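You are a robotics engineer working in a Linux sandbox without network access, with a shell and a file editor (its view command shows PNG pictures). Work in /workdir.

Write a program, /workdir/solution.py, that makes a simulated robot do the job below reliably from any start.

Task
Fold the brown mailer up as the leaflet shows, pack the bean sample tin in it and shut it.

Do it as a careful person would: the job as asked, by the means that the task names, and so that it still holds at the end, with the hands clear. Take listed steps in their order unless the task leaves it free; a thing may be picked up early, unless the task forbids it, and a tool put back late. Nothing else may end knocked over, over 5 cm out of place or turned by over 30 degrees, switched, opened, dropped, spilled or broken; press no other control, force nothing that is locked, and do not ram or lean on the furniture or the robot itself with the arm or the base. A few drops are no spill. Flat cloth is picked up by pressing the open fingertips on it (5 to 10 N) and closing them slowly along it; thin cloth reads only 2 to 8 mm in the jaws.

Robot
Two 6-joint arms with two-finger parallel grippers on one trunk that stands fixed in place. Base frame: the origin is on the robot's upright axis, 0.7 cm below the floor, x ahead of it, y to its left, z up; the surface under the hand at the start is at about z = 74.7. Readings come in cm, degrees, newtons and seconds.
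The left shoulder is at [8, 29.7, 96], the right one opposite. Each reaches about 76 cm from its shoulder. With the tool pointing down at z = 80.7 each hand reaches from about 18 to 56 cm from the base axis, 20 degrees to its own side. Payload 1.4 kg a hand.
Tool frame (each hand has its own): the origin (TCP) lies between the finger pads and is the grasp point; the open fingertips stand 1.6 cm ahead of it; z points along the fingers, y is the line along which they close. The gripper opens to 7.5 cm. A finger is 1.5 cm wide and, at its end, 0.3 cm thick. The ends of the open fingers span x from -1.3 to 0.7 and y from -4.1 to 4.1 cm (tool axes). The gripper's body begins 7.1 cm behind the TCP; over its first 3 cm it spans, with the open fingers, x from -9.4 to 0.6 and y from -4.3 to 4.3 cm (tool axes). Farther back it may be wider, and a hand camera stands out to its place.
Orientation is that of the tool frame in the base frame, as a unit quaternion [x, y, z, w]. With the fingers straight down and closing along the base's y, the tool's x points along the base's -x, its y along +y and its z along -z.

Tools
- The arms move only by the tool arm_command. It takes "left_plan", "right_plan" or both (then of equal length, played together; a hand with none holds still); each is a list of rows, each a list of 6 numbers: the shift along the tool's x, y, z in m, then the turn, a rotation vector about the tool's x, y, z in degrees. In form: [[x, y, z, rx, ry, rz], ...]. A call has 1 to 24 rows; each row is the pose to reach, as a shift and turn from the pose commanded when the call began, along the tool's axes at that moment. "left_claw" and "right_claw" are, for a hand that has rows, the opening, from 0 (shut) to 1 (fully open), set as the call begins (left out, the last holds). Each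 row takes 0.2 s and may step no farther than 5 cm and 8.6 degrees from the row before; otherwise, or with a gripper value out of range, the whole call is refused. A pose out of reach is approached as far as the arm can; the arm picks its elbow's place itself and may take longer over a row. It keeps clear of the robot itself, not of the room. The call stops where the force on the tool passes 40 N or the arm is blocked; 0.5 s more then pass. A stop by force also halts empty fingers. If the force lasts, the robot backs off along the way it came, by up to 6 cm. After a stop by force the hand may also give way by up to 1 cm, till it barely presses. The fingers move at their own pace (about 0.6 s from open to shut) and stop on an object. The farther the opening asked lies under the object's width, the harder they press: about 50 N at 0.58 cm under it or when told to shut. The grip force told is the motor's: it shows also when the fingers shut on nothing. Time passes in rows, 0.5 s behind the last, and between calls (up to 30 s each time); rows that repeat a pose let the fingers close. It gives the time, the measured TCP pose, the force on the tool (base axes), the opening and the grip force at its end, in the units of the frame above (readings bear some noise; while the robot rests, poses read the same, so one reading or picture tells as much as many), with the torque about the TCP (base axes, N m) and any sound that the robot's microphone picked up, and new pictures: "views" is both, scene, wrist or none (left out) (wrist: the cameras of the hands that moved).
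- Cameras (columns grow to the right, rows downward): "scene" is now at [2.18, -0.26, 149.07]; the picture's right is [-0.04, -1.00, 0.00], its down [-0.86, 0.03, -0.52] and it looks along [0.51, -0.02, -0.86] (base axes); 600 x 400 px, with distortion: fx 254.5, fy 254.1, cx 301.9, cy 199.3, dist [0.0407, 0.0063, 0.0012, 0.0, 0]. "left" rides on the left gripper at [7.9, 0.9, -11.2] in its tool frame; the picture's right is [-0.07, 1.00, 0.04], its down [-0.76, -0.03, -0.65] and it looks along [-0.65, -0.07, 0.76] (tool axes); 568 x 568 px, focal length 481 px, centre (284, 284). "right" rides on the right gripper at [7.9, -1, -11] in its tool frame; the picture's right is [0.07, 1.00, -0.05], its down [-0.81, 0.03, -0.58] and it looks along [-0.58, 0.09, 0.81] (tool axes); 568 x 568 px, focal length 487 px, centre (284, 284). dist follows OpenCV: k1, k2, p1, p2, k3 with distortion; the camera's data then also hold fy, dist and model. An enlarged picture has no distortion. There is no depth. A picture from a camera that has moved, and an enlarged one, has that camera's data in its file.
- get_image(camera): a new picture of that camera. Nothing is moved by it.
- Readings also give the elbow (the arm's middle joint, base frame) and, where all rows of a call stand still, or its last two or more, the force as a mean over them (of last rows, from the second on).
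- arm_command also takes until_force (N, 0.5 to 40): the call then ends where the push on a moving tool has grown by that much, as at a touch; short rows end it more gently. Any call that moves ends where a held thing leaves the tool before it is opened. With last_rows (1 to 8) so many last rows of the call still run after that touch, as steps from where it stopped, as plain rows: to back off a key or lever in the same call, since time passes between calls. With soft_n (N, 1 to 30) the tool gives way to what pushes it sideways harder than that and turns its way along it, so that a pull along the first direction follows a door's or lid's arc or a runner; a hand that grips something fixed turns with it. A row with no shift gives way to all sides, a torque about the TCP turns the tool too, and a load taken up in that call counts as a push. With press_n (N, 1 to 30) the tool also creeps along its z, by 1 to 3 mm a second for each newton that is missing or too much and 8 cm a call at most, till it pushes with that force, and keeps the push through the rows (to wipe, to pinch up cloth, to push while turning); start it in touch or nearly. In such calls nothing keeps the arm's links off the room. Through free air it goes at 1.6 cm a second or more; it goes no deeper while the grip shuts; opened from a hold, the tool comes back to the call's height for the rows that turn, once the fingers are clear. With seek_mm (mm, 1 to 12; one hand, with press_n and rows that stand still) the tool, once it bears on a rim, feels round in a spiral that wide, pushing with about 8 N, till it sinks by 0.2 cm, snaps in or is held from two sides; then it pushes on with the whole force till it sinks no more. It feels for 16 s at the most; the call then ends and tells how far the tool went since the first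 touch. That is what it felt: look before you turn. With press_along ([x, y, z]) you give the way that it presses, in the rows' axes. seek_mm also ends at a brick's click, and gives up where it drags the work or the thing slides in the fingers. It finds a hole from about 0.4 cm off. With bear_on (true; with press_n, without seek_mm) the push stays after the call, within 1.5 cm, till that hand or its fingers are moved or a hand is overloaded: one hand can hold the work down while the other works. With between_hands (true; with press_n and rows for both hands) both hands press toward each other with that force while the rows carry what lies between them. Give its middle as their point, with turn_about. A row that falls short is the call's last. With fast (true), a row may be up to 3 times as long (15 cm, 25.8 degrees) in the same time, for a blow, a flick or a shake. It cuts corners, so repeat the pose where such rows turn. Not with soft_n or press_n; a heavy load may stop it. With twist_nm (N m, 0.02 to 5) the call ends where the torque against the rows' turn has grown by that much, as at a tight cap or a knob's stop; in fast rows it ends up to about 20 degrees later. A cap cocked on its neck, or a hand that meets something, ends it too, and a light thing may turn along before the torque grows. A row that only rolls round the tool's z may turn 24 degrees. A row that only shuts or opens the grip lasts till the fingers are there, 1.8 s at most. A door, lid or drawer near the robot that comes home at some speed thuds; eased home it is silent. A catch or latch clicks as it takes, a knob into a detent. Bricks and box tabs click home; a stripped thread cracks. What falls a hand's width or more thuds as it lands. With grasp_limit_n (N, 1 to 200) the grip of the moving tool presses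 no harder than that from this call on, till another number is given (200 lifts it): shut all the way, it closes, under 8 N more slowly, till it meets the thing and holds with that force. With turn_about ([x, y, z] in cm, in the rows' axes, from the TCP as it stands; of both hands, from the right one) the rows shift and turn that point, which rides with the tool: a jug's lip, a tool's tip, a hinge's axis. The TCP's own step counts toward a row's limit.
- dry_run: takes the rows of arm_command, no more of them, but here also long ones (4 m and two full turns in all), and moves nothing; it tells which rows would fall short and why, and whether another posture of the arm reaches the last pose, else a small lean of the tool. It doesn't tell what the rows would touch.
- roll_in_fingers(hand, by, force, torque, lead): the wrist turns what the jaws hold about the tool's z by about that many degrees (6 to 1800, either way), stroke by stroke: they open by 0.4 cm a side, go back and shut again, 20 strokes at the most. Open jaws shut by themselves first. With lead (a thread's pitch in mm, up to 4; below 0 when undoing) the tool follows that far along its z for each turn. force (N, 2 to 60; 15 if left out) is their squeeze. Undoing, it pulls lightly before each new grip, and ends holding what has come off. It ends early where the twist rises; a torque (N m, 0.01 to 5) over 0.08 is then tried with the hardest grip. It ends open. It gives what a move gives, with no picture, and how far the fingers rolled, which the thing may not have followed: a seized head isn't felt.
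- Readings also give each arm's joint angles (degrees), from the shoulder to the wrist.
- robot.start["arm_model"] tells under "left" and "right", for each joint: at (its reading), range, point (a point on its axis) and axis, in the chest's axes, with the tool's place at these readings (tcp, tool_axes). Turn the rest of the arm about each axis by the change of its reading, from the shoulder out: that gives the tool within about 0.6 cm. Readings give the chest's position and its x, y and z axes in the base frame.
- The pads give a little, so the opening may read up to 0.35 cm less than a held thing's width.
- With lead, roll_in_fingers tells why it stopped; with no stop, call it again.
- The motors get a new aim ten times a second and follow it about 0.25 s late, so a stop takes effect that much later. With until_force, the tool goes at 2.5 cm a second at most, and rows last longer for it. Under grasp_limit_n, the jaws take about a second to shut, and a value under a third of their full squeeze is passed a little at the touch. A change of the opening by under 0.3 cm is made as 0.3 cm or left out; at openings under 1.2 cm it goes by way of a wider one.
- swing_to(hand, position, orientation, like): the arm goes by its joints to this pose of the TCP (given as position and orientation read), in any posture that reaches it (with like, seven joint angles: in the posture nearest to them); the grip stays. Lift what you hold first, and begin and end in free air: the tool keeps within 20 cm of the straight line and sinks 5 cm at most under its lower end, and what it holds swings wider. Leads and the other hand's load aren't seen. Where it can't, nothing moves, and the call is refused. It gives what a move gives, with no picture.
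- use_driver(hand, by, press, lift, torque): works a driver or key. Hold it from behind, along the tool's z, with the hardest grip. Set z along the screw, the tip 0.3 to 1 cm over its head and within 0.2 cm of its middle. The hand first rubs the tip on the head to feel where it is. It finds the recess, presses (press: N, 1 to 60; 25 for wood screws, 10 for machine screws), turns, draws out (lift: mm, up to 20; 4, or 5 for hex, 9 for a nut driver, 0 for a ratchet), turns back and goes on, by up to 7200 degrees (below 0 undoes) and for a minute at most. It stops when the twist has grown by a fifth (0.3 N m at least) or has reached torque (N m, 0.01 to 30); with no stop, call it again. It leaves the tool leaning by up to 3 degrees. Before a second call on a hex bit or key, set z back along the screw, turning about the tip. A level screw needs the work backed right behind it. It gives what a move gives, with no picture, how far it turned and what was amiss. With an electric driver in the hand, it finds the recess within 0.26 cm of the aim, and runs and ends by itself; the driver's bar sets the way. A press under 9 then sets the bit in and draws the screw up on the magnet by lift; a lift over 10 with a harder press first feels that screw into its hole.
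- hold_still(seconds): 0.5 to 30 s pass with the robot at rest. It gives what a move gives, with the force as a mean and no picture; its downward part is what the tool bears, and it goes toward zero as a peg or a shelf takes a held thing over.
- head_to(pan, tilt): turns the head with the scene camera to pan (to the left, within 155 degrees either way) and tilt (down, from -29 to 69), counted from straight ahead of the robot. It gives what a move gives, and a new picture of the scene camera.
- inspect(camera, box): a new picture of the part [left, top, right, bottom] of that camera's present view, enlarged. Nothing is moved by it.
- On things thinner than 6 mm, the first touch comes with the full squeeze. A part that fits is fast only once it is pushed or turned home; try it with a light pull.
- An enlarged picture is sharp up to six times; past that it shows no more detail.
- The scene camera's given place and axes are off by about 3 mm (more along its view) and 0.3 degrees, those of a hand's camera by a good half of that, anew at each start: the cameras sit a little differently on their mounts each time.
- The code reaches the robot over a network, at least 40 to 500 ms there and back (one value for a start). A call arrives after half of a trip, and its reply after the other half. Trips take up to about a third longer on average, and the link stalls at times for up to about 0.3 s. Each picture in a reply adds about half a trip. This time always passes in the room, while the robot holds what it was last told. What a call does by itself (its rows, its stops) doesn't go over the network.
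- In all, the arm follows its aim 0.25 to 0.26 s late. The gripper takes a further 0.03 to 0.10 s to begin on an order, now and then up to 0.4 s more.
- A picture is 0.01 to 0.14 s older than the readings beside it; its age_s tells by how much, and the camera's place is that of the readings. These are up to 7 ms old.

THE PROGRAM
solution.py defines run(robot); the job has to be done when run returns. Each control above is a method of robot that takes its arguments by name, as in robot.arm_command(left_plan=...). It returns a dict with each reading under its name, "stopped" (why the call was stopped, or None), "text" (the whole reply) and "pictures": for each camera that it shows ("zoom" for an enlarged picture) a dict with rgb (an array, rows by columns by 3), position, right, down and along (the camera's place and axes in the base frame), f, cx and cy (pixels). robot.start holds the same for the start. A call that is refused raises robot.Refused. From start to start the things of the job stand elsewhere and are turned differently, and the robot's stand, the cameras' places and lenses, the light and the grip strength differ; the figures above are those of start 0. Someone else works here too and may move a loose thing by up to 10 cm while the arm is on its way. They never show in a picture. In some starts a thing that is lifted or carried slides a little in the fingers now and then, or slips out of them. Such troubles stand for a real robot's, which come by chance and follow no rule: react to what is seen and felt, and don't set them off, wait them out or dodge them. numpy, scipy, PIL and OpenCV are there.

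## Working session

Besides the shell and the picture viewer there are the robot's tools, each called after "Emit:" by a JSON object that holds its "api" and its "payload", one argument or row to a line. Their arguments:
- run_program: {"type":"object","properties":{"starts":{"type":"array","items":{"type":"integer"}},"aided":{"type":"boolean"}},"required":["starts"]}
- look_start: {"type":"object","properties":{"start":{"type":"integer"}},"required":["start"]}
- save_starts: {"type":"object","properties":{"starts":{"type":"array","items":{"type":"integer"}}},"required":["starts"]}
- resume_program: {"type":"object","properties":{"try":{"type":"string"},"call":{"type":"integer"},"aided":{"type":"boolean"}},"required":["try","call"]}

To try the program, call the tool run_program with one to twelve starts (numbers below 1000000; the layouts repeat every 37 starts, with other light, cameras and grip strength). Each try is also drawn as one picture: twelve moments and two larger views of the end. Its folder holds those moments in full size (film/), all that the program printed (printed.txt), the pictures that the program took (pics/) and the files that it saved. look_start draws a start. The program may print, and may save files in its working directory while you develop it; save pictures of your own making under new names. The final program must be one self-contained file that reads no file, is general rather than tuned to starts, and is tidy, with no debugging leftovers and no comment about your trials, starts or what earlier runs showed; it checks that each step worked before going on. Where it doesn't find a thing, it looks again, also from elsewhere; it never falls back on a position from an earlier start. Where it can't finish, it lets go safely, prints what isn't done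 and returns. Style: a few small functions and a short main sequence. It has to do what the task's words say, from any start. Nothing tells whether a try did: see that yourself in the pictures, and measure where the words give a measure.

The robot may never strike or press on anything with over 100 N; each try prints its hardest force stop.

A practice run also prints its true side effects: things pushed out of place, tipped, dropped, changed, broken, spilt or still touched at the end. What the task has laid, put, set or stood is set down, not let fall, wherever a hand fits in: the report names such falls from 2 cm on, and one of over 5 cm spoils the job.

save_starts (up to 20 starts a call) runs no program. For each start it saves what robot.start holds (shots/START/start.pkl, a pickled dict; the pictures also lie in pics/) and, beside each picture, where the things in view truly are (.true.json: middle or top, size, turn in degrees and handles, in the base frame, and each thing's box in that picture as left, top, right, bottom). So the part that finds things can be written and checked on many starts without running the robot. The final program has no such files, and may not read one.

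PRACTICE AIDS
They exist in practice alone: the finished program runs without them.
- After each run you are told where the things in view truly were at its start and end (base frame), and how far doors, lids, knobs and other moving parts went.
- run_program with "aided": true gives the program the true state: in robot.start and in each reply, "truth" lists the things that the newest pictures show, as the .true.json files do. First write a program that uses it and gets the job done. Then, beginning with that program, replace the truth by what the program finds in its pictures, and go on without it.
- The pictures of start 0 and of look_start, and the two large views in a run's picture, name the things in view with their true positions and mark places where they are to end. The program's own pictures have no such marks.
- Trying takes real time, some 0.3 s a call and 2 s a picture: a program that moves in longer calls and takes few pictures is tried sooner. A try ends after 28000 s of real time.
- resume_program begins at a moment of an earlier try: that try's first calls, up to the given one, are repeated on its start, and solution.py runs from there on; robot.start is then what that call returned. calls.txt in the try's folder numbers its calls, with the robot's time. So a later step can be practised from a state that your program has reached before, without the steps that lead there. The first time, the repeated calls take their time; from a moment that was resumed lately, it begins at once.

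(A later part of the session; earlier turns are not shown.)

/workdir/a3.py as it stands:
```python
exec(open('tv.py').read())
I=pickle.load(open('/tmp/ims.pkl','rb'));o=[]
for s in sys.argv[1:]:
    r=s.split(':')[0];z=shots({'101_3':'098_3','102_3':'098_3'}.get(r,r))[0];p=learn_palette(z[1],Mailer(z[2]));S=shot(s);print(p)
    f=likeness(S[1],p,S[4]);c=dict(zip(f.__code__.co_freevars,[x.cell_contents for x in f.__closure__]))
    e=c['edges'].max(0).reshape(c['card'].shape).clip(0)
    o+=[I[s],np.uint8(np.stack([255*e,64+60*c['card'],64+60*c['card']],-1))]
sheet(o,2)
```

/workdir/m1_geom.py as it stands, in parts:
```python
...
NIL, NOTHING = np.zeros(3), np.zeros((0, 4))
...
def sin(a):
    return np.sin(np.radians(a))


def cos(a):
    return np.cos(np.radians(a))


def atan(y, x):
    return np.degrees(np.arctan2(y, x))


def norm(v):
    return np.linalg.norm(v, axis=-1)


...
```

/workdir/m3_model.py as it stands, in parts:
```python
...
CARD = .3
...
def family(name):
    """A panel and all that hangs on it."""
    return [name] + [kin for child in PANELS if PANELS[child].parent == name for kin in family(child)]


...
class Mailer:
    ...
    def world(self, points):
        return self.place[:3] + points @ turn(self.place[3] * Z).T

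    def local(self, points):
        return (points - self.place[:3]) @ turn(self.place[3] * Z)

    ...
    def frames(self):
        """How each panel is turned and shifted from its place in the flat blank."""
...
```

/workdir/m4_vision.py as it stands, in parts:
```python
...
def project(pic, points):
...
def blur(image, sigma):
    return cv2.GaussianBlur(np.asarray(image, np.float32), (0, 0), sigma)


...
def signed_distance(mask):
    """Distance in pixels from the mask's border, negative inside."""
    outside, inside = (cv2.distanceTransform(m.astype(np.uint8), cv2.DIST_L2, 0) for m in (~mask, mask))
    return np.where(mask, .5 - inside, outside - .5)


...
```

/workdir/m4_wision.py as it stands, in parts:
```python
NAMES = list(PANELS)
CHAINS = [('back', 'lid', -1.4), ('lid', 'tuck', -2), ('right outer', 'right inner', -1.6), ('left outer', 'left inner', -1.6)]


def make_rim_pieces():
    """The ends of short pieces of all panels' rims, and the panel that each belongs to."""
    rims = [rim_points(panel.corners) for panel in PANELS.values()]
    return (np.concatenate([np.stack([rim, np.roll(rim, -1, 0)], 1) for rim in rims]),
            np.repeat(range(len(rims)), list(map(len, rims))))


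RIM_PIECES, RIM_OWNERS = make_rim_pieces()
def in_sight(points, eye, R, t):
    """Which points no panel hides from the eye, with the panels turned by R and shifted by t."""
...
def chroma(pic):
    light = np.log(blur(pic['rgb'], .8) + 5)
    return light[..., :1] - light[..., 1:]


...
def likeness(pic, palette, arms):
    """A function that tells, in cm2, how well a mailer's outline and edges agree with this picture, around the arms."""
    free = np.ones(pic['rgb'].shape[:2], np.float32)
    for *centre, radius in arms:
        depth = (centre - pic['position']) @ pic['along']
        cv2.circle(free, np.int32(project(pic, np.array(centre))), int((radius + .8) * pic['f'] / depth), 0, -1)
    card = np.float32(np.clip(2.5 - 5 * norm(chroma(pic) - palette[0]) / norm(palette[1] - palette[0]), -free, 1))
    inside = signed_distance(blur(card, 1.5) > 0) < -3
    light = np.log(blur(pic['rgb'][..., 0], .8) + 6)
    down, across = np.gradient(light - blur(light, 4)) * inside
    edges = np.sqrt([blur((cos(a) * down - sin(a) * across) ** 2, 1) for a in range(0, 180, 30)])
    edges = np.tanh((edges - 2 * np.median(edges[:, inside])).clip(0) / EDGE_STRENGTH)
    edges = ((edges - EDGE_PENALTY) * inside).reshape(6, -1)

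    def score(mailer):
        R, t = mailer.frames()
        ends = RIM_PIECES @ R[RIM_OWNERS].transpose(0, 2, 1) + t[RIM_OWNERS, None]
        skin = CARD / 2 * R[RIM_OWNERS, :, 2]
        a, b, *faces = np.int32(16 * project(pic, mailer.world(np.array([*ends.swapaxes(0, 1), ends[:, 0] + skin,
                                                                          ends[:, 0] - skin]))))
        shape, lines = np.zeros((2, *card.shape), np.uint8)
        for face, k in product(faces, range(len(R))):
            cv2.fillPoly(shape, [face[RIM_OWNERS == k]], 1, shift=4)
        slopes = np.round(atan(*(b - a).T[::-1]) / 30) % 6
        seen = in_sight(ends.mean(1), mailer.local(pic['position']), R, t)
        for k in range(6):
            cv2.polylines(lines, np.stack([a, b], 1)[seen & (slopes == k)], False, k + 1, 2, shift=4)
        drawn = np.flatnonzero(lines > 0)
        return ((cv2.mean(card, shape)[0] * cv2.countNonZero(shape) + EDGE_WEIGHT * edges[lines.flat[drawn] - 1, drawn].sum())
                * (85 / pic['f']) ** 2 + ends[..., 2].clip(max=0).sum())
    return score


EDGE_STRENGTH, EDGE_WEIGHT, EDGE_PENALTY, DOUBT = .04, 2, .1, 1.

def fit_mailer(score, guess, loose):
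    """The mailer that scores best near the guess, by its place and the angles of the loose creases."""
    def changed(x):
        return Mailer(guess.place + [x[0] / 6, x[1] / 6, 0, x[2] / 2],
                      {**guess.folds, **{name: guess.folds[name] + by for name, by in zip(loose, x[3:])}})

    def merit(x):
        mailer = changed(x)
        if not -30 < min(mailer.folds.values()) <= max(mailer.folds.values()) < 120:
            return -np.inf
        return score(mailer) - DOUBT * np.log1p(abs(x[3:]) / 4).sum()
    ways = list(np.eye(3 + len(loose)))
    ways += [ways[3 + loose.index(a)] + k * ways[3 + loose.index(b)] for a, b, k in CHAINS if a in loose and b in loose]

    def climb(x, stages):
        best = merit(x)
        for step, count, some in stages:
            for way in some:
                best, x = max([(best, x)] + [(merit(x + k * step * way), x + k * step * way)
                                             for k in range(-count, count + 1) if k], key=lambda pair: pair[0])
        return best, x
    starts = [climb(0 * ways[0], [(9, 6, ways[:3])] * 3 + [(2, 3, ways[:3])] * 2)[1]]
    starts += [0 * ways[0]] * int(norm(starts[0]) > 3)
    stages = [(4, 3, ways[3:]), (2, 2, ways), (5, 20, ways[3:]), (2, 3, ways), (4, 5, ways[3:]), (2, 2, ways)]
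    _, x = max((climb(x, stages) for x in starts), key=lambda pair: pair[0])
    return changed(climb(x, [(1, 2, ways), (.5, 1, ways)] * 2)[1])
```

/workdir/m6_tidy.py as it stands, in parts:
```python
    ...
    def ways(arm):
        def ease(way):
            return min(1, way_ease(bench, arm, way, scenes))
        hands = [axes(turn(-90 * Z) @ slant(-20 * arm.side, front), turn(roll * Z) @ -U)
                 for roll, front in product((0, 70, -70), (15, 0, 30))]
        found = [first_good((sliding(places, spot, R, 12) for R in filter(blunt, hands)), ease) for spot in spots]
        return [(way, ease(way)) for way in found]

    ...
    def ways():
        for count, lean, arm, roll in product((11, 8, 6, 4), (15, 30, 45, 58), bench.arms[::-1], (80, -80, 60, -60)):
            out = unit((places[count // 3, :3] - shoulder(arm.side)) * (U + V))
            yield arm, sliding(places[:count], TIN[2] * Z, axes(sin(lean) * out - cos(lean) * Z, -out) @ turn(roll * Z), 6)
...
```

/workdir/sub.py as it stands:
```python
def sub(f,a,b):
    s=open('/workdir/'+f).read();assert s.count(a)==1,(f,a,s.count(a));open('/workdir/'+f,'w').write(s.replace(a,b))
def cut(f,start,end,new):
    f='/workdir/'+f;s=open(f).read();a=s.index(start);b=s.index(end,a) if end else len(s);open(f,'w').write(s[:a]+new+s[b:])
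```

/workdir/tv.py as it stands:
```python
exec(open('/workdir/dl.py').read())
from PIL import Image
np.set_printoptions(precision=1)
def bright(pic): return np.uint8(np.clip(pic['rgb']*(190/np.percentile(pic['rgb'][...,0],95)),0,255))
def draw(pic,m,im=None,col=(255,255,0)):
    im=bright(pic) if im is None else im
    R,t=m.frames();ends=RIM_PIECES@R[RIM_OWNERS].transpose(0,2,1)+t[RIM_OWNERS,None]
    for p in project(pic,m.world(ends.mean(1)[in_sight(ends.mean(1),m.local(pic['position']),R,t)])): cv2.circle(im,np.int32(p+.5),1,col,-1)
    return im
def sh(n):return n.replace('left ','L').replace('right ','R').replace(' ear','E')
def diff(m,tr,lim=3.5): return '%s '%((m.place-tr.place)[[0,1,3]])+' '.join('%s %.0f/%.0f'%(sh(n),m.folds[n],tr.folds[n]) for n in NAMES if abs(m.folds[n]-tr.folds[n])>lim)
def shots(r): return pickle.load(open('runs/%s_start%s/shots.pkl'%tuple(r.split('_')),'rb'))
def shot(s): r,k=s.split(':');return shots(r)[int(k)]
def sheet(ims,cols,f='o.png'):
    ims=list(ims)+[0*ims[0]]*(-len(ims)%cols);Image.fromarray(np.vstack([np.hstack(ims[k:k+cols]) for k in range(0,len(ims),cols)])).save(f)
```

View /workdir/o.png

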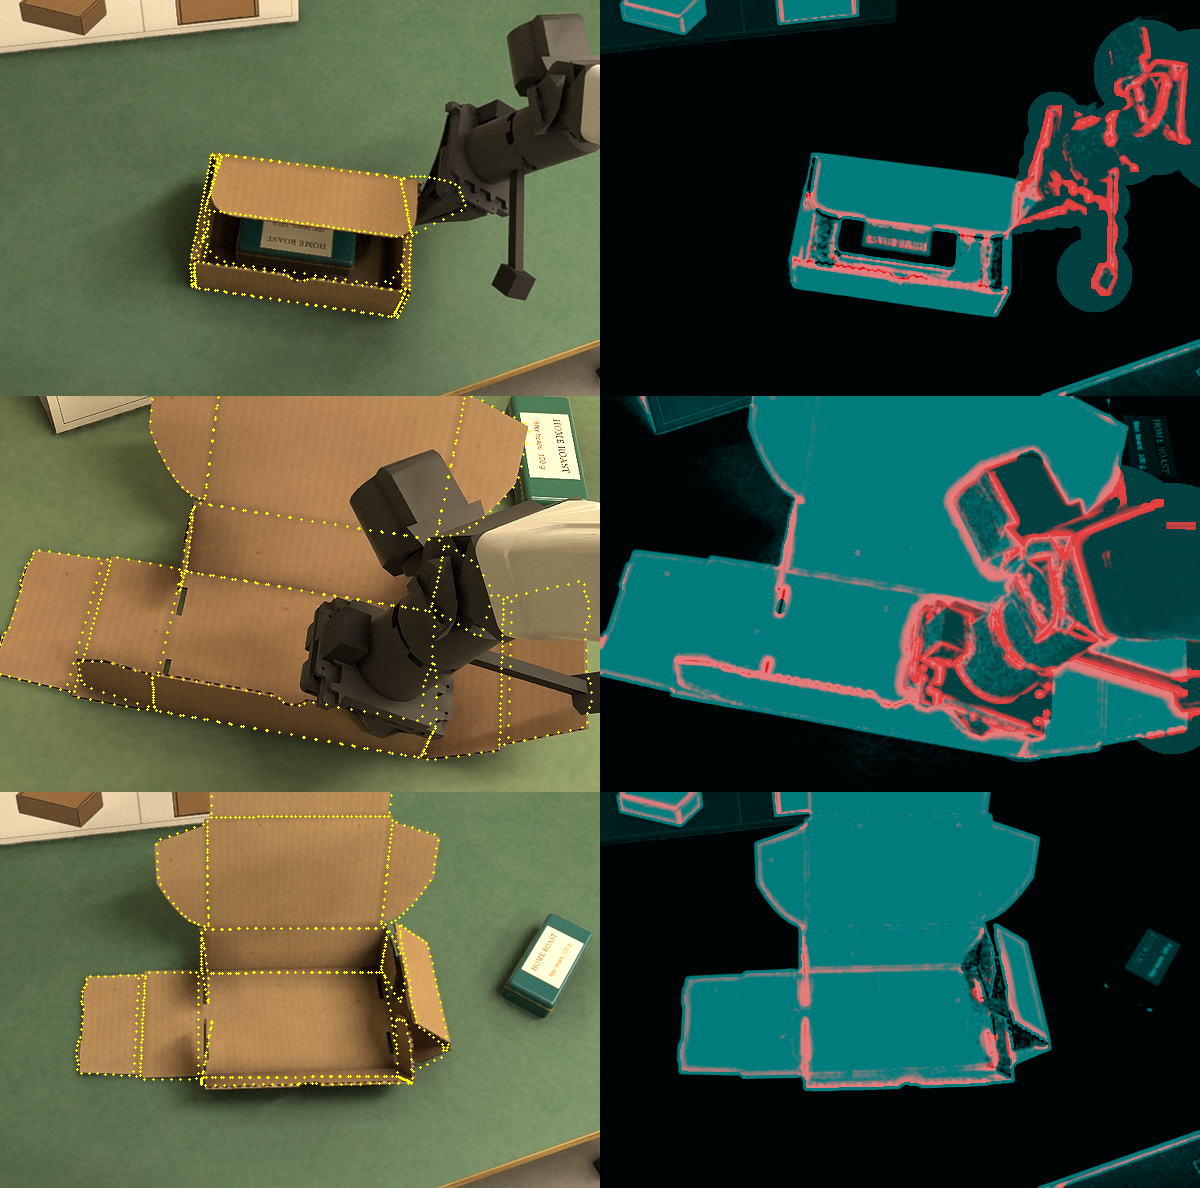

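```bash
cd /workdir && cat > e.py <<'E'
from sub import *
f='m4_wision.py'
cut(f,'CHAINS =','\n\n\ndef make_rim','''CHAINS = [('back', 'lid', -1.4), ('lid', 'tuck', -2), *((side + a, side + b, k) for side in ('right ', 'left ') for a, b, k in
                                                        (('outer', 'inner', -1.6), ('outer', 'top', -1.4), ('top', 'inner', -1.1)))]''')
sub(f,'.8) + 5)\n    return light','.8) + 2)\n    return light')
cut(f,'    card = np.float32(np.clip(2.5','    def score(','''    light = np.log(blur(pic['rgb'][..., 0], .8) + 6)
    lit = np.clip(light - np.median(light) + 1.3, 0, 1)
    card = np.float32(np.clip(2.2 - 5 * norm(chroma(pic) - palette[0]) / norm(palette[1] - palette[0]), -free * lit, 1))
    inside = (signed_distance(blur(card, 1) > -.3) < -4) & (free > 0)
    down, across = np.gradient(light) * inside
    edges = np.sqrt([blur((cos(a) * down - sin(a) * across) ** 2, 1) for a in range(0, 180, 30)])
    edges = np.tanh((edges - [blur(edge, 5) for edge in edges] - np.median(edges[:, inside])).clip(0) / EDGE_STRENGTH)
    edges = ((edges - EDGE_PENALTY) * inside).reshape(6, -1)
    brown, bare = card.clip(min=0), card.clip(max=0)

''')
cut(f,'        for face, k in product(faces','        slopes =','''        total = 0
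        for owners, evidence in (range(1, len(R)), bare), ([0], brown):
            for face, k in product(faces, owners):
                cv2.fillPoly(shape, [face[RIM_OWNERS == k]], 1, shift=4)
            total += cv2.mean(evidence, shape)[0] * cv2.countNonZero(shape)
''')
cut(f,'        return ((cv2.mean(card','    return score','''        total += EDGE_WEIGHT * edges[lines.flat[drawn] - 1, drawn].sum()
        return total * (85 / pic['f']) ** 2 + ends[..., 2].clip(max=0).sum()
''')
sub(f,'.04, 2, .1, 1.','.02, 2, .1, 1.')
sub(f,'''    starts += [0 * ways[0]] * int(norm(starts[0]) > 3)
''','''    starts += [0 * ways[0]] * int(norm(starts[0]) > 3)
    spring = np.r_[NIL, [-36 * (guess.folds[name] == 90 and name in SPRINGY) for name in loose]]
    starts += [starts[-1] + spring] * int(spring.sum() < -40)
''')
sub(f,'\n\n\ndef make_rim',"\nSPRINGY = {'front', 'back', 'lid', 'tuck', *family('right outer'), *family('left outer')}\n\n\ndef make_rim")
E
python e.py; export OMP_NUM_THREADS=1 OPENBLAS_NUM_THREADS=1; python a2.py true 2>&1 | tail -5;  python a2.py fail 2>&1 | tail -5
```

```text
098_0:8 13.2 Rinner 11/1; 098_0:13 5.4 LbackE 97/105* LfrontE 95/100*; 098_0:14 -6.3 Router 56/46 Rtop -12/60 Rinner 90/30* Rwing -14/1 [-0.6  0.  -1. ]; 098_3:5 6.0 RbackE 100/88; 098_3:7 4.1 Lwing -6/0; 098_3:13 11.7 LbackE 96/104* LfrontE 92/101; 098_3:14 9.6 Rtop 90/62* Rinner -7/29; 098_4:5 7.7 RbackE 104/85; 098_4:15 -18.2 front 60/54 Router 55/45 Rtop -9/62 Rinner 90/31* Rwing -9/1 Louter 10/0 Ltop -6/-0 [-1.  -0.1 -0.6]; 098_12:4 -0.0 Louter 8/1 Ltop -8/-0; 098_12:7 4.5 Rwing -6/1; 098_12:10 1.5 RbackE 79/90; 098_12:25 8.6 Lwing 74/90; 098_12:26 2.5 tuck 64/51; 098_12:27 3.2 lid 72/43* tuck 114/65; 098_12:28 3.2 lid 72/44* tuck 115/65; 101_3:0 28.1 Rwing -5/1 LbackE 103/94* LfrontE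 99/92; 101_3:1 15.3  [ 0.2 -0.2  1. ]; 101_3:3 3.4 Rwing -5/1; 101_3:8 13.1 Rwing 31/92; 101_3:9 15.9 Rwing 49/92; 101_3:10 12.6 Rwing 55/92; 101_3:11 7.8 tuck 43/50 Rwing 6/92; 101_3:12 7.3 tuck 107/63 Rwing 67/92; 101_3:13 5.5 lid 80/44 tuck 114/66; 102_3:0 8.2 Rwing 67/92; 097_8:2 118.8 front 72/38 back 2/32 tuck -6/0 LfrontE 47/5* [-1.1  0.5  0.1]; 097_8:4 12.4 Lwing -9/-1; 097_8:5 -7.9 RbackE 12/-1; 097_8:12 7.2 RbackE 27/92; 097_8:14 4.6 RbackE 21/92; 097_8:16 5.6 RbackE 37/91; 097_8:17 7.6 RbackE 53/91; 097_8:18 9.0 RbackE 54/91
116 t 4.6 [0. 0. 0.] [0.15 0.14 0.57]
098_0:1 7.2 tuck -8/0 Rwing -7/0 Lwing -6/0; 098_0:6 4.0 Rwing -6/1; 098_0:13 7.7 Rtop -29/1 Rinner 36/1; 098_0:14 8.1 Rtop 51/60 Rinner 36/30; 098_3:1 -13.3 back 24/-0 lid -29/0 Rwing -15/0 Lwing -13/0; 098_3:10 1.0 LfrontE 90/38*; 098_3:13 11.5 Rtop 25/1 Rinner -19/1; 098_3:14 9.9 Rtop 90/62* Rinner -5/29; 098_4:1 -8.1 back 28/0 lid -30/-0 tuck -17/0 Rwing -22/0 Lwing -21/0; 098_4:3 16.4 Rinner -10/-0 Rwing -5/1; 098_4:5 7.9 RbackE 103/85; 098_4:6 3.6 Rtop -7/-0; 098_4:7 6.6 Rwing -8/1; 098_4:14 13.4 Rtop -28/1 Rinner 33/1; 098_4:15 14.8 lid -1/-8 Rtop 43/62 Rinner 43/31; 098_12:10 0.3 RbackE 80/90 LfrontE 90/37*; 098_12:23 1.8 lid -9/-2 tuck 21/-0; 098_12:25 8.6 Lwing 73/90; 098_12:26 2.2 lid 70/44 tuck 108/51; 098_12:27 3.2 lid 72/43* tuck 114/65; 098_12:28 3.2 lid 72/44* tuck 115/65; 101_3:8 10.4 lid -10/-2 tuck 23/-0 Rwing 47/92; 101_3:9 16.8 Rwing 42/92; 101_3:10 12.6 Rwing 55/92; 101_3:11 2.0 lid 72/45* tuck 110/50; 101_3:12 5.0 tuck 108/63; 101_3:13 5.6 lid 80/44 tuck 114/66; 102_3:0 8.8 Rwing 68/92; 097_8:7 -1.3 RfrontE 88/-0*; 097_8:12 7.4 RbackE 2/92; 097_8:14 5.8 RbackE 24/92; 097_8:16 4.9 RbackE 45/91; 097_8:17 6.6 RbackE 51/91; 097_8:18 8.6 RbackE 54/91
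95 t 4.6 [0. 0. 0.] [0.13 0.08 0.5 ]
```

```bash
cd /workdir && python a2.py true 097_8:12 101_3:8 098_12:27 >/dev/null; python a3.py 097_8:12 101_3:8 098_12:27 > /dev/null
```

```text
(no output)
```

View /workdir/o.png

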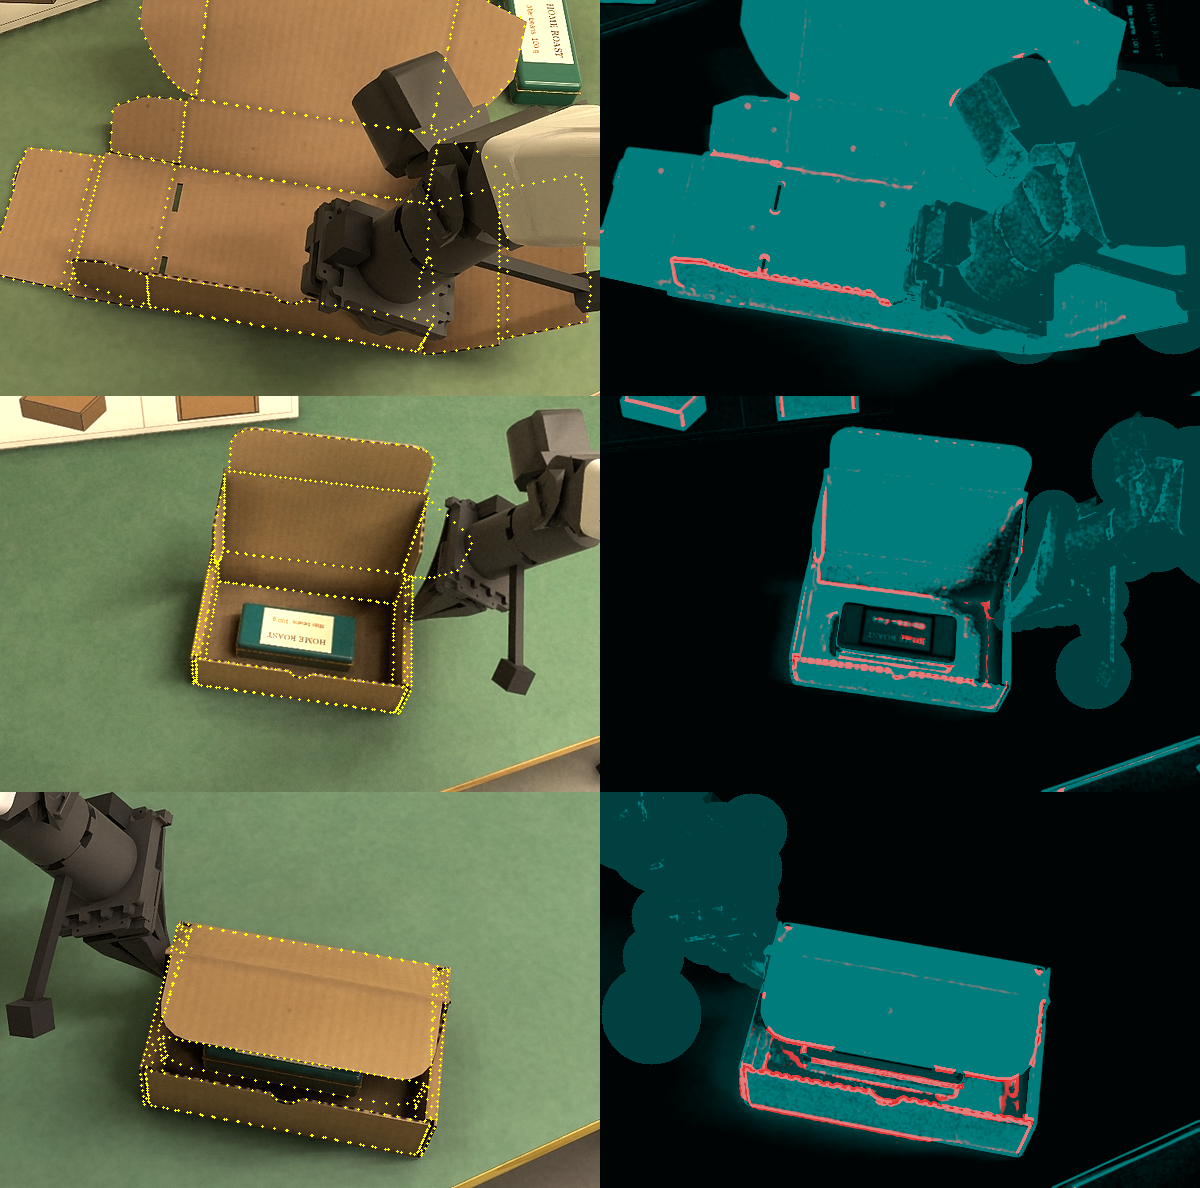

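```bash
cd /workdir && cat > e.py <<'E'
from sub import *
f='m4_wision.py'
cut(f,'    lit = np.clip(','    down, across = np.gradient(light)','''    card = np.float32(np.clip(5 * ((chroma(pic) - palette[1]) / (palette[0] - palette[1])).min(-1) - 2.5, -1, 1)) * free
    inside = signed_distance((blur(card, 1) > -.3) & (free > 0)) < -4
''')
cut(f,'    brown, bare =','    return score','''    shade, brown = light[::3, ::3], card[::3, ::3] > 0

    def score(mailer):
        R, t = mailer.frames()
        eye = mailer.local(pic['position'])
        ends = RIM_PIECES @ R[RIM_OWNERS].transpose(0, 2, 1) + t[RIM_OWNERS, None]
        skin = CARD / 2 * R[RIM_OWNERS, :, 2]
        a, b, *faces = np.int32(16 * project(pic, mailer.world(np.array([*ends.swapaxes(0, 1), ends[:, 0] + skin,
                                                                          ends[:, 0] - skin]))))
        panels, lines = np.zeros((2, *card.shape), np.uint8)
        nearness = np.bincount(RIM_OWNERS, ends[:, 0] @ (eye + 150 * Z)) / np.bincount(RIM_OWNERS)
        for k, face in product(nearness.argsort().tolist(), faces):
            cv2.fillPoly(panels, [face[RIM_OWNERS == k]], k + 1, shift=4)
        outline = cv2.mean(card, panels)[0] * cv2.countNonZero(panels) - 9 * card[::3, ::3][(panels[::3, ::3] == 1) & ~brown].sum()
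        count, total, squares = (np.bincount(panels[::3, ::3][brown], shade[brown] ** n)[1:] for n in range(3))
        patchiness = 9 * (squares - total ** 2 / np.maximum(count, 1)).sum()
        slopes, seen = np.round(atan(*(b - a).T[::-1]) / 30) % 6, in_sight(ends.mean(1), eye, R, t)
        for k in range(6):
            cv2.polylines(lines, np.stack([a, b], 1)[seen & (slopes == k)], False, k + 1, 2, shift=4)
        drawn = np.flatnonzero(lines > 0)
        pixels = outline - PATCH * patchiness + EDGE_WEIGHT * edges[lines.flat[drawn] - 1, drawn].sum()
        return pixels * (85 / pic['f']) ** 2 + 3 * ends[..., 2].clip(max=0).sum()
''')
sub(f,'DOUBT = .02, 2, .1, 1.','DOUBT, PATCH = .02, 2, .1, 1., 1.')
E
python e.py; export OMP_NUM_THREADS=1 OPENBLAS_NUM_THREADS=1; python a2.py true 2>&1 | tail -5
```

```text
098_0:8 18.6 Rinner 11/1; 098_0:10 3.7 Lwing -6/0; 098_0:13 8.9 LbackE 97/105* LfrontE 95/100*; 098_0:14 -13.6 front 75/54 back 67/73 Router 56/46 Rtop -12/60 Rinner 90/30* Rwing -11/1 Louter 17/0 Linner -30/1 LbackE 101/94 [-1.2  0.  -1.2]; 098_3:4 2.3 Router 10/0 Rtop -16/0; 098_3:12 19.2 RbackE 98/88 RfrontE 98/92 LfrontE 82/95; 098_3:13 18.5 RbackE 96/88 LbackE 96/104* LfrontE 82/101; 098_3:14 -13.6 lid 0/-8 Router 80/48 Rtop 90/62* Rinner 63/29 RbackE 39/88 Ltop -5/1; 098_4:7 7.8 Louter 8/1; 098_4:9 13.8 LbackE 8/-1; 098_4:13 20.2 RbackE 96/85; 098_4:14 17.5 RbackE 97/85; 098_4:15 -30.0 front 63/54 back 65/72 Router 84/45 Rinner 90/31* RbackE 36/85 Rwing -8/1 Louter 17/0 Linner -24/0 Lwing 5/-1 [-1.  -0.2 -0.3]; 098_12:7 3.7 Louter 9/1 Lwing -9/0; 098_12:12 9.0 RbackE 97/90; 098_12:13 8.6 RbackE 97/90; 098_12:17 8.2 Lwing -6/0; 098_12:26 4.5 tuck 62/51; 098_12:27 7.6 tuck 105/65; 098_12:28 7.7 tuck 108/65; 101_3:0 24.6 Rwing -5/1 LfrontE 101/92*; 101_3:2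 30.4 LfrontE 82/92; 101_3:11 2.5 tuck 42/50; 101_3:12 7.5 tuck 57/63; 101_3:13 -5.3 lid 74/44 tuck 112/66; 097_8:2 152.0 front 72/38 back 5/32 tuck -8/0 Rwing -9/1 LfrontE 47/5* [-1.1  0.4  0.3]; 097_8:5 -4.4 RbackE 11/-1; 097_8:10 10.6 RbackE 114/92; 097_8:13 9.2 RbackE 114/92; 097_8:15 8.1 RbackE 116/92; 097_8:19 10.8 RbackE 99/91; 097_8:20 9.9 RbackE 98/91; 097_8:23 13.5 LbackE 87/93 Lwing -13/-1; 097_8:24 0.9 Lwing -8/-1
116 t 5.0 [0. 0. 0.] [0.15 0.14 0.57]
```

```bash
cd /workdir; export OMP_NUM_THREADS=1 OPENBLAS_NUM_THREADS=1; python a2.py fail 2>&1 | tail -5
```

```text
098_0:1 5.8 tuck -10/0 Rwing -8/0 Lwing -8/0; 098_0:2 8.7 back 47/31 lid -20/-0 Rwing -16/0 LbackE 11/0; 098_0:7 6.5 Rinner 8/1; 098_0:13 11.4 Rtop -30/1 Rinner 34/1; 098_3:1 -11.1 back 29/-0 lid -30/0 tuck -18/0 Rwing -23/0 Lwing -23/0; 098_3:12 18.1 RbackE 98/88 RfrontE 98/92 LfrontE 83/95; 098_3:13 17.8 Rtop -26/1 Rinner 29/1 RbackE 98/88; 098_3:14 8.4 Rtop 55/62 RbackE 101/88; 098_4:1 -6.9 back 28/0 lid -30/-0 tuck -18/0 Rwing -22/0 Lwing -21/0; 098_4:3 15.0 Router 6/0 Rinner -13/-0; 098_4:9 16.9 Lwing -6/0; 098_4:13 17.8 RbackE 97/85; 098_4:14 19.2 Rtop 14/1 Rinner -14/1 RbackE 97/85; 098_4:15 13.0 Router 55/45 Rtop -7/62 Rinner 90/31*; 098_12:1 1.3 Rwing -9/0 Lwing -9/0; 098_12:12 10.1 RbackE 99/90 RfrontE 98/89; 098_12:16 4.2 Lwing -6/0; 098_12:23 2.1 lid -8/-2 tuck 18/-0; 098_12:25 20.7 tuck 44/51; 098_12:26 0.5 tuck 106/51; 098_12:27 7.6 tuck 105/65; 098_12:28 7.7 tuck 108/65; 101_3:8 1.6 lid -14/-2 tuck 34/-0; 101_3:11 -3.1 tuck 108/50; 101_3:12 11.0 tuck 106/63; 101_3:13 -5.4 lid 74/44 tuck 112/66; 102_3:0 -6.2  [ 0.4 -0.1 -1.2]; 097_8:1 2.0 Rwing -8/0 Lwing -7/0; 097_8:13 8.5 RbackE 114/92; 097_8:22 8.1 Lwing -8/-1
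95 t 5.0 [0. 0. 0.] [0.13 0.08 0.5 ]
```

```bash
cd /workdir && wc -l m*.py x*.py a2.py a3.py && cat m1_geom.py m3_model.py
```

```text
   147 m1_geom.py
   153 m2_motion.py
   129 m3_model.py
   222 m4_vision.py
   107 m4_wision.py
   158 m5_bench.py
   265 m6_skills.py
   130 m6_tidy.py
   267 m7_steps.py
   125 m8_shut.py
   174 m9_main.py
     8 mo.py
    27 model0.py
    17 mont.py
    17 x1.py
    18 x2.py
     3 x3.py
     3 x4.py
     3 x5.py
     3 x6.py
     5 x7.py
     8 x8.py
   116 xd.py
    28 a2.py
     8 a3.py
  2141 total
"""Fold the brown mailer as its leaflet shows, pack the bean sample tin and shut it.

Lengths are in cm, angles in degrees, forces in N. A hand's position is that of its fingertips.
The mailer's own axes: U to its right, V towards its lid, Z up, from the table under its middle.
"""
import re
from collections import namedtuple
from itertools import islice, product, starmap

import cv2
import numpy as np
from scipy.ndimage import map_coordinates
from scipy.optimize import least_squares
from scipy.spatial import ConvexHull
from scipy.spatial.distance import cdist
from scipy.spatial.transform import Rotation

U, V, Z = np.eye(3)
NIL, NOTHING = np.zeros(3), np.zeros((0, 4))
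Pose = namedtuple('Pose', 'p R force', defaults=[NIL])


class Failed(Exception):
    """A step could not be done."""


# ---------------------------------------------------------------- geometry

def sin(a):
    return np.sin(np.radians(a))


def cos(a):
    return np.cos(np.radians(a))


def atan(y, x):
    return np.degrees(np.arctan2(y, x))


def norm(v):
    return np.linalg.norm(v, axis=-1)


def unit(v):
    return np.asarray(v, float) / norm(v)[..., None]


def turn(vector):
    return cv2.Rodrigues(np.radians(np.asarray(vector, float)))[0]


def turn_of(R):
    return Rotation.from_matrix(R).as_rotvec(degrees=True)


def axes(z, x):
    """The orientation with this z axis whose x axis is nearest to x."""
    z = unit(z)
    y = unit(np.cross(z, x))
    return np.column_stack([np.cross(y, z), y, z])


def between(a, b, count):
    """So many even steps from pose a to pose b, without a itself."""
    swing = turn_of(a.R.T @ b.R)
    return [Pose(a.p + k * (b.p - a.p), a.R @ turn(k * swing), a.force + k * (b.force - a.force))
            for k in np.arange(1, count + 1) / count]


def step_count(a, b, shift, angle):
    return int(max(norm(b.p - a.p) / shift, norm(turn_of(a.R.T @ b.R)) / angle, norm(b.force - a.force) / 4)) + 1


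# ---------------------------------------------------------------- the arms

UPPER_ARM, FOREARM, WRIST, ELBOW_BEND = 26.4, 25.22, 7.39, 14.1
TOOL = np.array([4.4, 0, 18.4])
TCP_TO_TIP = 1.6
MOUNT_FRONT, MOUNT_TOP, MOUNT_SHADOW = 15.5, 89.3, 22
JOINT_LOW = np.array([-148, -88, 2, -88, 2, -118])
JOINT_HIGH = np.array([173, 118, 175, 88, 178, 118])


def shoulder(side):
    return np.array([6, 30 * side, 96.])


def inverse(side, p, R):
    """Joint angles for a pose, and how far they are from the nearest limit."""
    d = p - R @ TOOL - shoulder(side)
    heading = atan(d[1], d[0])
    out, across, _ = turn(heading * Z).T
    pitch = atan(R[:, 2] @ out, R[2, 2]) % 360
    yaw = np.degrees(np.arcsin(np.clip(R[:, 2] @ across, -1, 1)))
    r, h = d @ out - 2 - WRIST * sin(pitch), d[2] - WRIST * cos(pitch)
    fold = (r * r + h * h - UPPER_ARM ** 2 - FOREARM ** 2) / (2 * UPPER_ARM * FOREARM)
    elbow = np.degrees(np.arccos(np.clip(fold, -1, 1)))
    lift = atan(r, h) - atan(FOREARM * sin(elbow), UPPER_ARM + FOREARM * cos(elbow))
    x = cos(pitch) * out - sin(pitch) * Z
    q = np.array([-side * heading, lift, elbow + ELBOW_BEND, pitch - lift - elbow - ELBOW_BEND,
                  90 + side * yaw, side * atan(x @ R[:, 1], x @ R[:, 0])])
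    return q, min(*(q - JOINT_LOW), *(JOINT_HIGH - q), 5 * (UPPER_ARM + FOREARM - np.hypot(r, h)), 5 * (d @ out - 8))


def forward(side, q):
    """Position and orientation at these joint angles, with the joints' places and axes."""
    out, across, _ = turn(-side * q[0] * Z).T
    pitch = q[1:4].sum()
    slopes = np.array([90, q[1], q[1] + q[2] - ELBOW_BEND, pitch, pitch + 90])[:, None]
    links = sin(slopes) * out + cos(slopes) * Z
    places = shoulder(side) + np.cumsum([NIL, *links[:4] * [[2], [UPPER_ARM], [FOREARM], [WRIST]], NIL], 0)
    R = np.column_stack([links[4], across, links[3]]) @ turn(side * (90 - q[4]) * U) @ turn(-side * q[5] * Z)
    return (places[-1] + R @ TOOL, R, places,
            np.array([-side * Z, across, across, across, -side * links[4], -side * R[:, 2]]))


def hand_balls(gap):
    """Balls (x, y, z, radius) that make up a gripper and its camera, in the hand's axes."""
    finger = [(0, .15, .5, .5), (0, .3, 1.5, .6), (-1.3, .3, 1.5, .6), *((x, .45, 3, .75) for x in (-.1, -1.5, -2.8)),
              *((x, 1, 5, 1.1) for x in (-.5, -2.5, -4.6)), *((x, 1.4, 7, 1.5) for x in (-.8, -3.2, -5.6, -8))]
    return np.array([(x, s * (gap / 2 + y), -back, r) for s in (1, -1) for x, y, back, r in finger]
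                    + [(x, y, -9.1, 1.9) for x in (-1, -4.4, -7.8) for y in (-3, 0, 3)]
                    + [(-4.4, 0, -back, 3.1) for back in (12, 15, 18.4)]
                    + [(1, 0, -13.5, 1.3), (4, 0, -13.5, 1.3), (7.9, 0, -12.7, 2.5)])


SHUT_HAND = hand_balls(0)


def arm_balls(side, q, gap):
    p, R, places, spins = forward(side, q)
    hand = SHUT_HAND.copy()
    hand[:26, 1] += np.sign(hand[:26, 1]) * gap / 2
    hand[:, :3] = p + hand[:, :3] @ R.T
    limb = [*np.linspace(places[2], places[3], 6), places[4] + 5.5 * side * spins[4]]
    return np.vstack([hand, np.column_stack([limb, [6.5, 5, 4.5, 4.5, 4.5, 4.5, 3.8]])])


def ball_gap(some, others):
    return (cdist(some[:, :3], others[:, :3]) - some[:, 3:] - others[:, 3]).min(initial=99)



def mount_gap(balls):
    x, _, z, r = balls.T
    return min(np.hypot(np.maximum(x - MOUNT_FRONT, 0), np.maximum(z - MOUNT_TOP, 0)) - r) - 1.5

# ---------------------------------------------------------------- the mailer

TABLE_GUESS = 74.2
TIN, LABEL = (12.5, 5.5, 3.4), (4.4, 7.5)
CARD = .3
HALF_WIDTH, HALF_DEPTH, WALL = 10.85, 6.65, 6.25
Panel = namedtuple('Panel', 'parent hinge out corners')


def make_panels():
    """Each panel of the flat blank: its parent, a point of its crease, the way it extends, its corners."""
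    def both(half):
        return half + [(-u, v) for u, v in half[::-1]]

    ear = [(10.5, 6.95), (16.3, 6.95), (16.65, 7.3), (16.65, 11.15), (14.2, 12.48), (10.5, 12.73)]
    table = {
        'base': (None, NIL, NIL, both([(10.85, -6.65), (10.85, 6.65)])),
        'front': ('base', 6.65, -V, both([(.4, -11.93), (.85, -12.28), (1.05, -12.9), (10.5, -12.9), (10.5, -6.65)])),
        'back': ('base', 6.65, V, both([(10.5, 6.65), (10.5, 12.9)])),
        'lid': ('back', 12.9, V, both([(9.7, 12.9), (9.7, 25.85)])),
        'tuck': ('lid', 25.85, V, both([(9.25, 25.85), (9.25, 29.3), (9.08, 30.2), (8.58, 30.93), (7.85, 31.43),
                                        (6.95, 31.6)]))}
    for side, s in (('right ', 1), ('left ', -1)):
        for name, (parent, crease, corners) in {
            'outer': ('base', 10.85, [(10.85, -6.65), (11.3, -6.8), (17.1, -6.8), (17.1, 6.8), (11.3, 6.8),
                                      (10.85, 6.65)]),
            'top': (side + 'outer', 17.1, [(17.1, -6.4), (17.8, -6.4), (17.8, 6.4), (17.1, 6.4)]),
            'inner': (side + 'top', 17.8, [(u, v) for v, u in both([(6.4, 17.8), (6.08, 23.85), (4.75, 23.85),
                                                                    (4.5, 24.15), (2.45, 24.15), (2.2, 23.85)])]),
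            'back ear': ('back', 10.5, ear),
            'front ear': ('front', 10.5, [(u, -v) for u, v in ear]),
            'wing': ('lid', 9.7, [(9.7, 13.2), (10.6, 13.36), (11.5, 13.85), (12.4, 14.62), (13.3, 15.72),
                                  (14.2, 17.1), (15.05, 18.7), (15.05, 23.35), (9.7, 25.25)])}.items():
            table[side + name] = (parent, crease, s * U, [(s * u, v) for u, v in corners])
    return {name: Panel(parent, crease * out + CARD / 2 * Z, out, np.array([(u, v, CARD / 2) for u, v in corners]))
            for name, (parent, crease, out, corners) in table.items()}


def rim_points(corners):
    return np.vstack([np.linspace(a, b, int(norm(b - a)) + 1, endpoint=False)
                      for a, b in zip(corners, np.roll(corners, -1, 0))])


def cover(corners):
    """Points spread over a panel and along its rim."""
    inside = [(u, v, CARD / 2) for u, v in product(np.arange(-24, 32, 1.2), repeat=2)
              if cv2.pointPolygonTest(np.float32(corners[:, :2]), (u, v), True) > .5]
    return np.array([*rim_points(corners), *inside])


PANELS = make_panels()
COVER = {name: cover(panel.corners) for name, panel in PANELS.items()}


def family(name):
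    """A panel and all that hangs on it."""
    return [name] + [kin for child in PANELS if PANELS[child].parent == name for kin in family(child)]


RIMS = {name: ConvexHull(np.vstack([PANELS[kin].corners[:, :2] for kin in family(name)])).equations for name in PANELS}


class Mailer:
    """Where the mailer lies (x, y, the table's z, yaw) and how far each crease is folded."""

    def __init__(self, place, folds=None):
        self.place, self.folds = np.array(place, float), dict(folds or dict.fromkeys(PANELS, 0.))

    def world(self, points):
        return self.place[:3] + points @ turn(self.place[3] * Z).T

    def local(self, points):
        return (points - self.place[:3]) @ turn(self.place[3] * Z)

    def hand(self, pose):
        R = turn(self.place[3] * Z)
        return Pose(self.world(pose.p), R @ pose.R, R @ pose.force)

    def folded(self, name, points):
        """Where points of a panel of the flat blank are now, in the mailer's axes."""
        while name != 'base':
            panel = PANELS[name]
            points = panel.hinge + (points - panel.hinge) @ turn(self.folds[name] * np.cross(panel.out, Z)).T
            name = panel.parent
        return points

    def frames(self):
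        """How each panel is turned and shifted from its place in the flat blank."""
        found = {'base': (np.eye(3), NIL)}
        for name, (parent, hinge, out, _) in list(PANELS.items())[1:]:
            R, t = found[parent]
            turned = R @ turn(self.folds[name] * (out[1] * U - out[0] * V))
            found[name] = turned, t + (R - turned) @ hinge
        return map(np.array, zip(*found.values()))

    def bent(self, name, angle):
        return Mailer(self.place, {**self.folds, name: angle})

    def ways(self, name):
        """The way a panel extends now, and the way it goes when it is folded further."""
        root, out, up = self.folded(name, np.array([NIL, PANELS[name].out, Z]))
        return out - root, up - root

    def angle_of(self, name, point):
        """How far a panel would have to be folded to pass through this point."""
        out, up = self.bent(name, 0).ways(name)
        arm = point - self.folded(name, PANELS[name].hinge)
        return (atan(arm @ up, arm @ out) + 90) % 360 - 90

    def swept(self, name, top):
        return np.vstack([self.bent(name, angle).balls(family(name)) for angle in np.arange(top, self.folds[name], -12)])

    def balls(self, names=PANELS):
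        points = np.vstack([self.folded(name, COVER[name]) for name in names])
        points = self.world(points[points[:, 2] > CARD])
        return np.column_stack([points, np.full(len(points), CARD)])


    def footprint(self):
        points = self.world(np.vstack([self.folded(name, COVER[name][::2]) for name in PANELS]) * (U + V) + TIN[2] / 2 * Z)
        return np.column_stack([points, np.full(len(points), CARD)])


def tin_balls(place):
    if place is None:
        return NOTHING
    points = np.array(list(product(np.linspace(-4.8, 4.8, 5), (-1.3, 1.3), [TIN[2] / 2])))
    return np.column_stack([place[:3] + points @ turn(place[3] * Z).T, np.full(len(points), 2.)])
```

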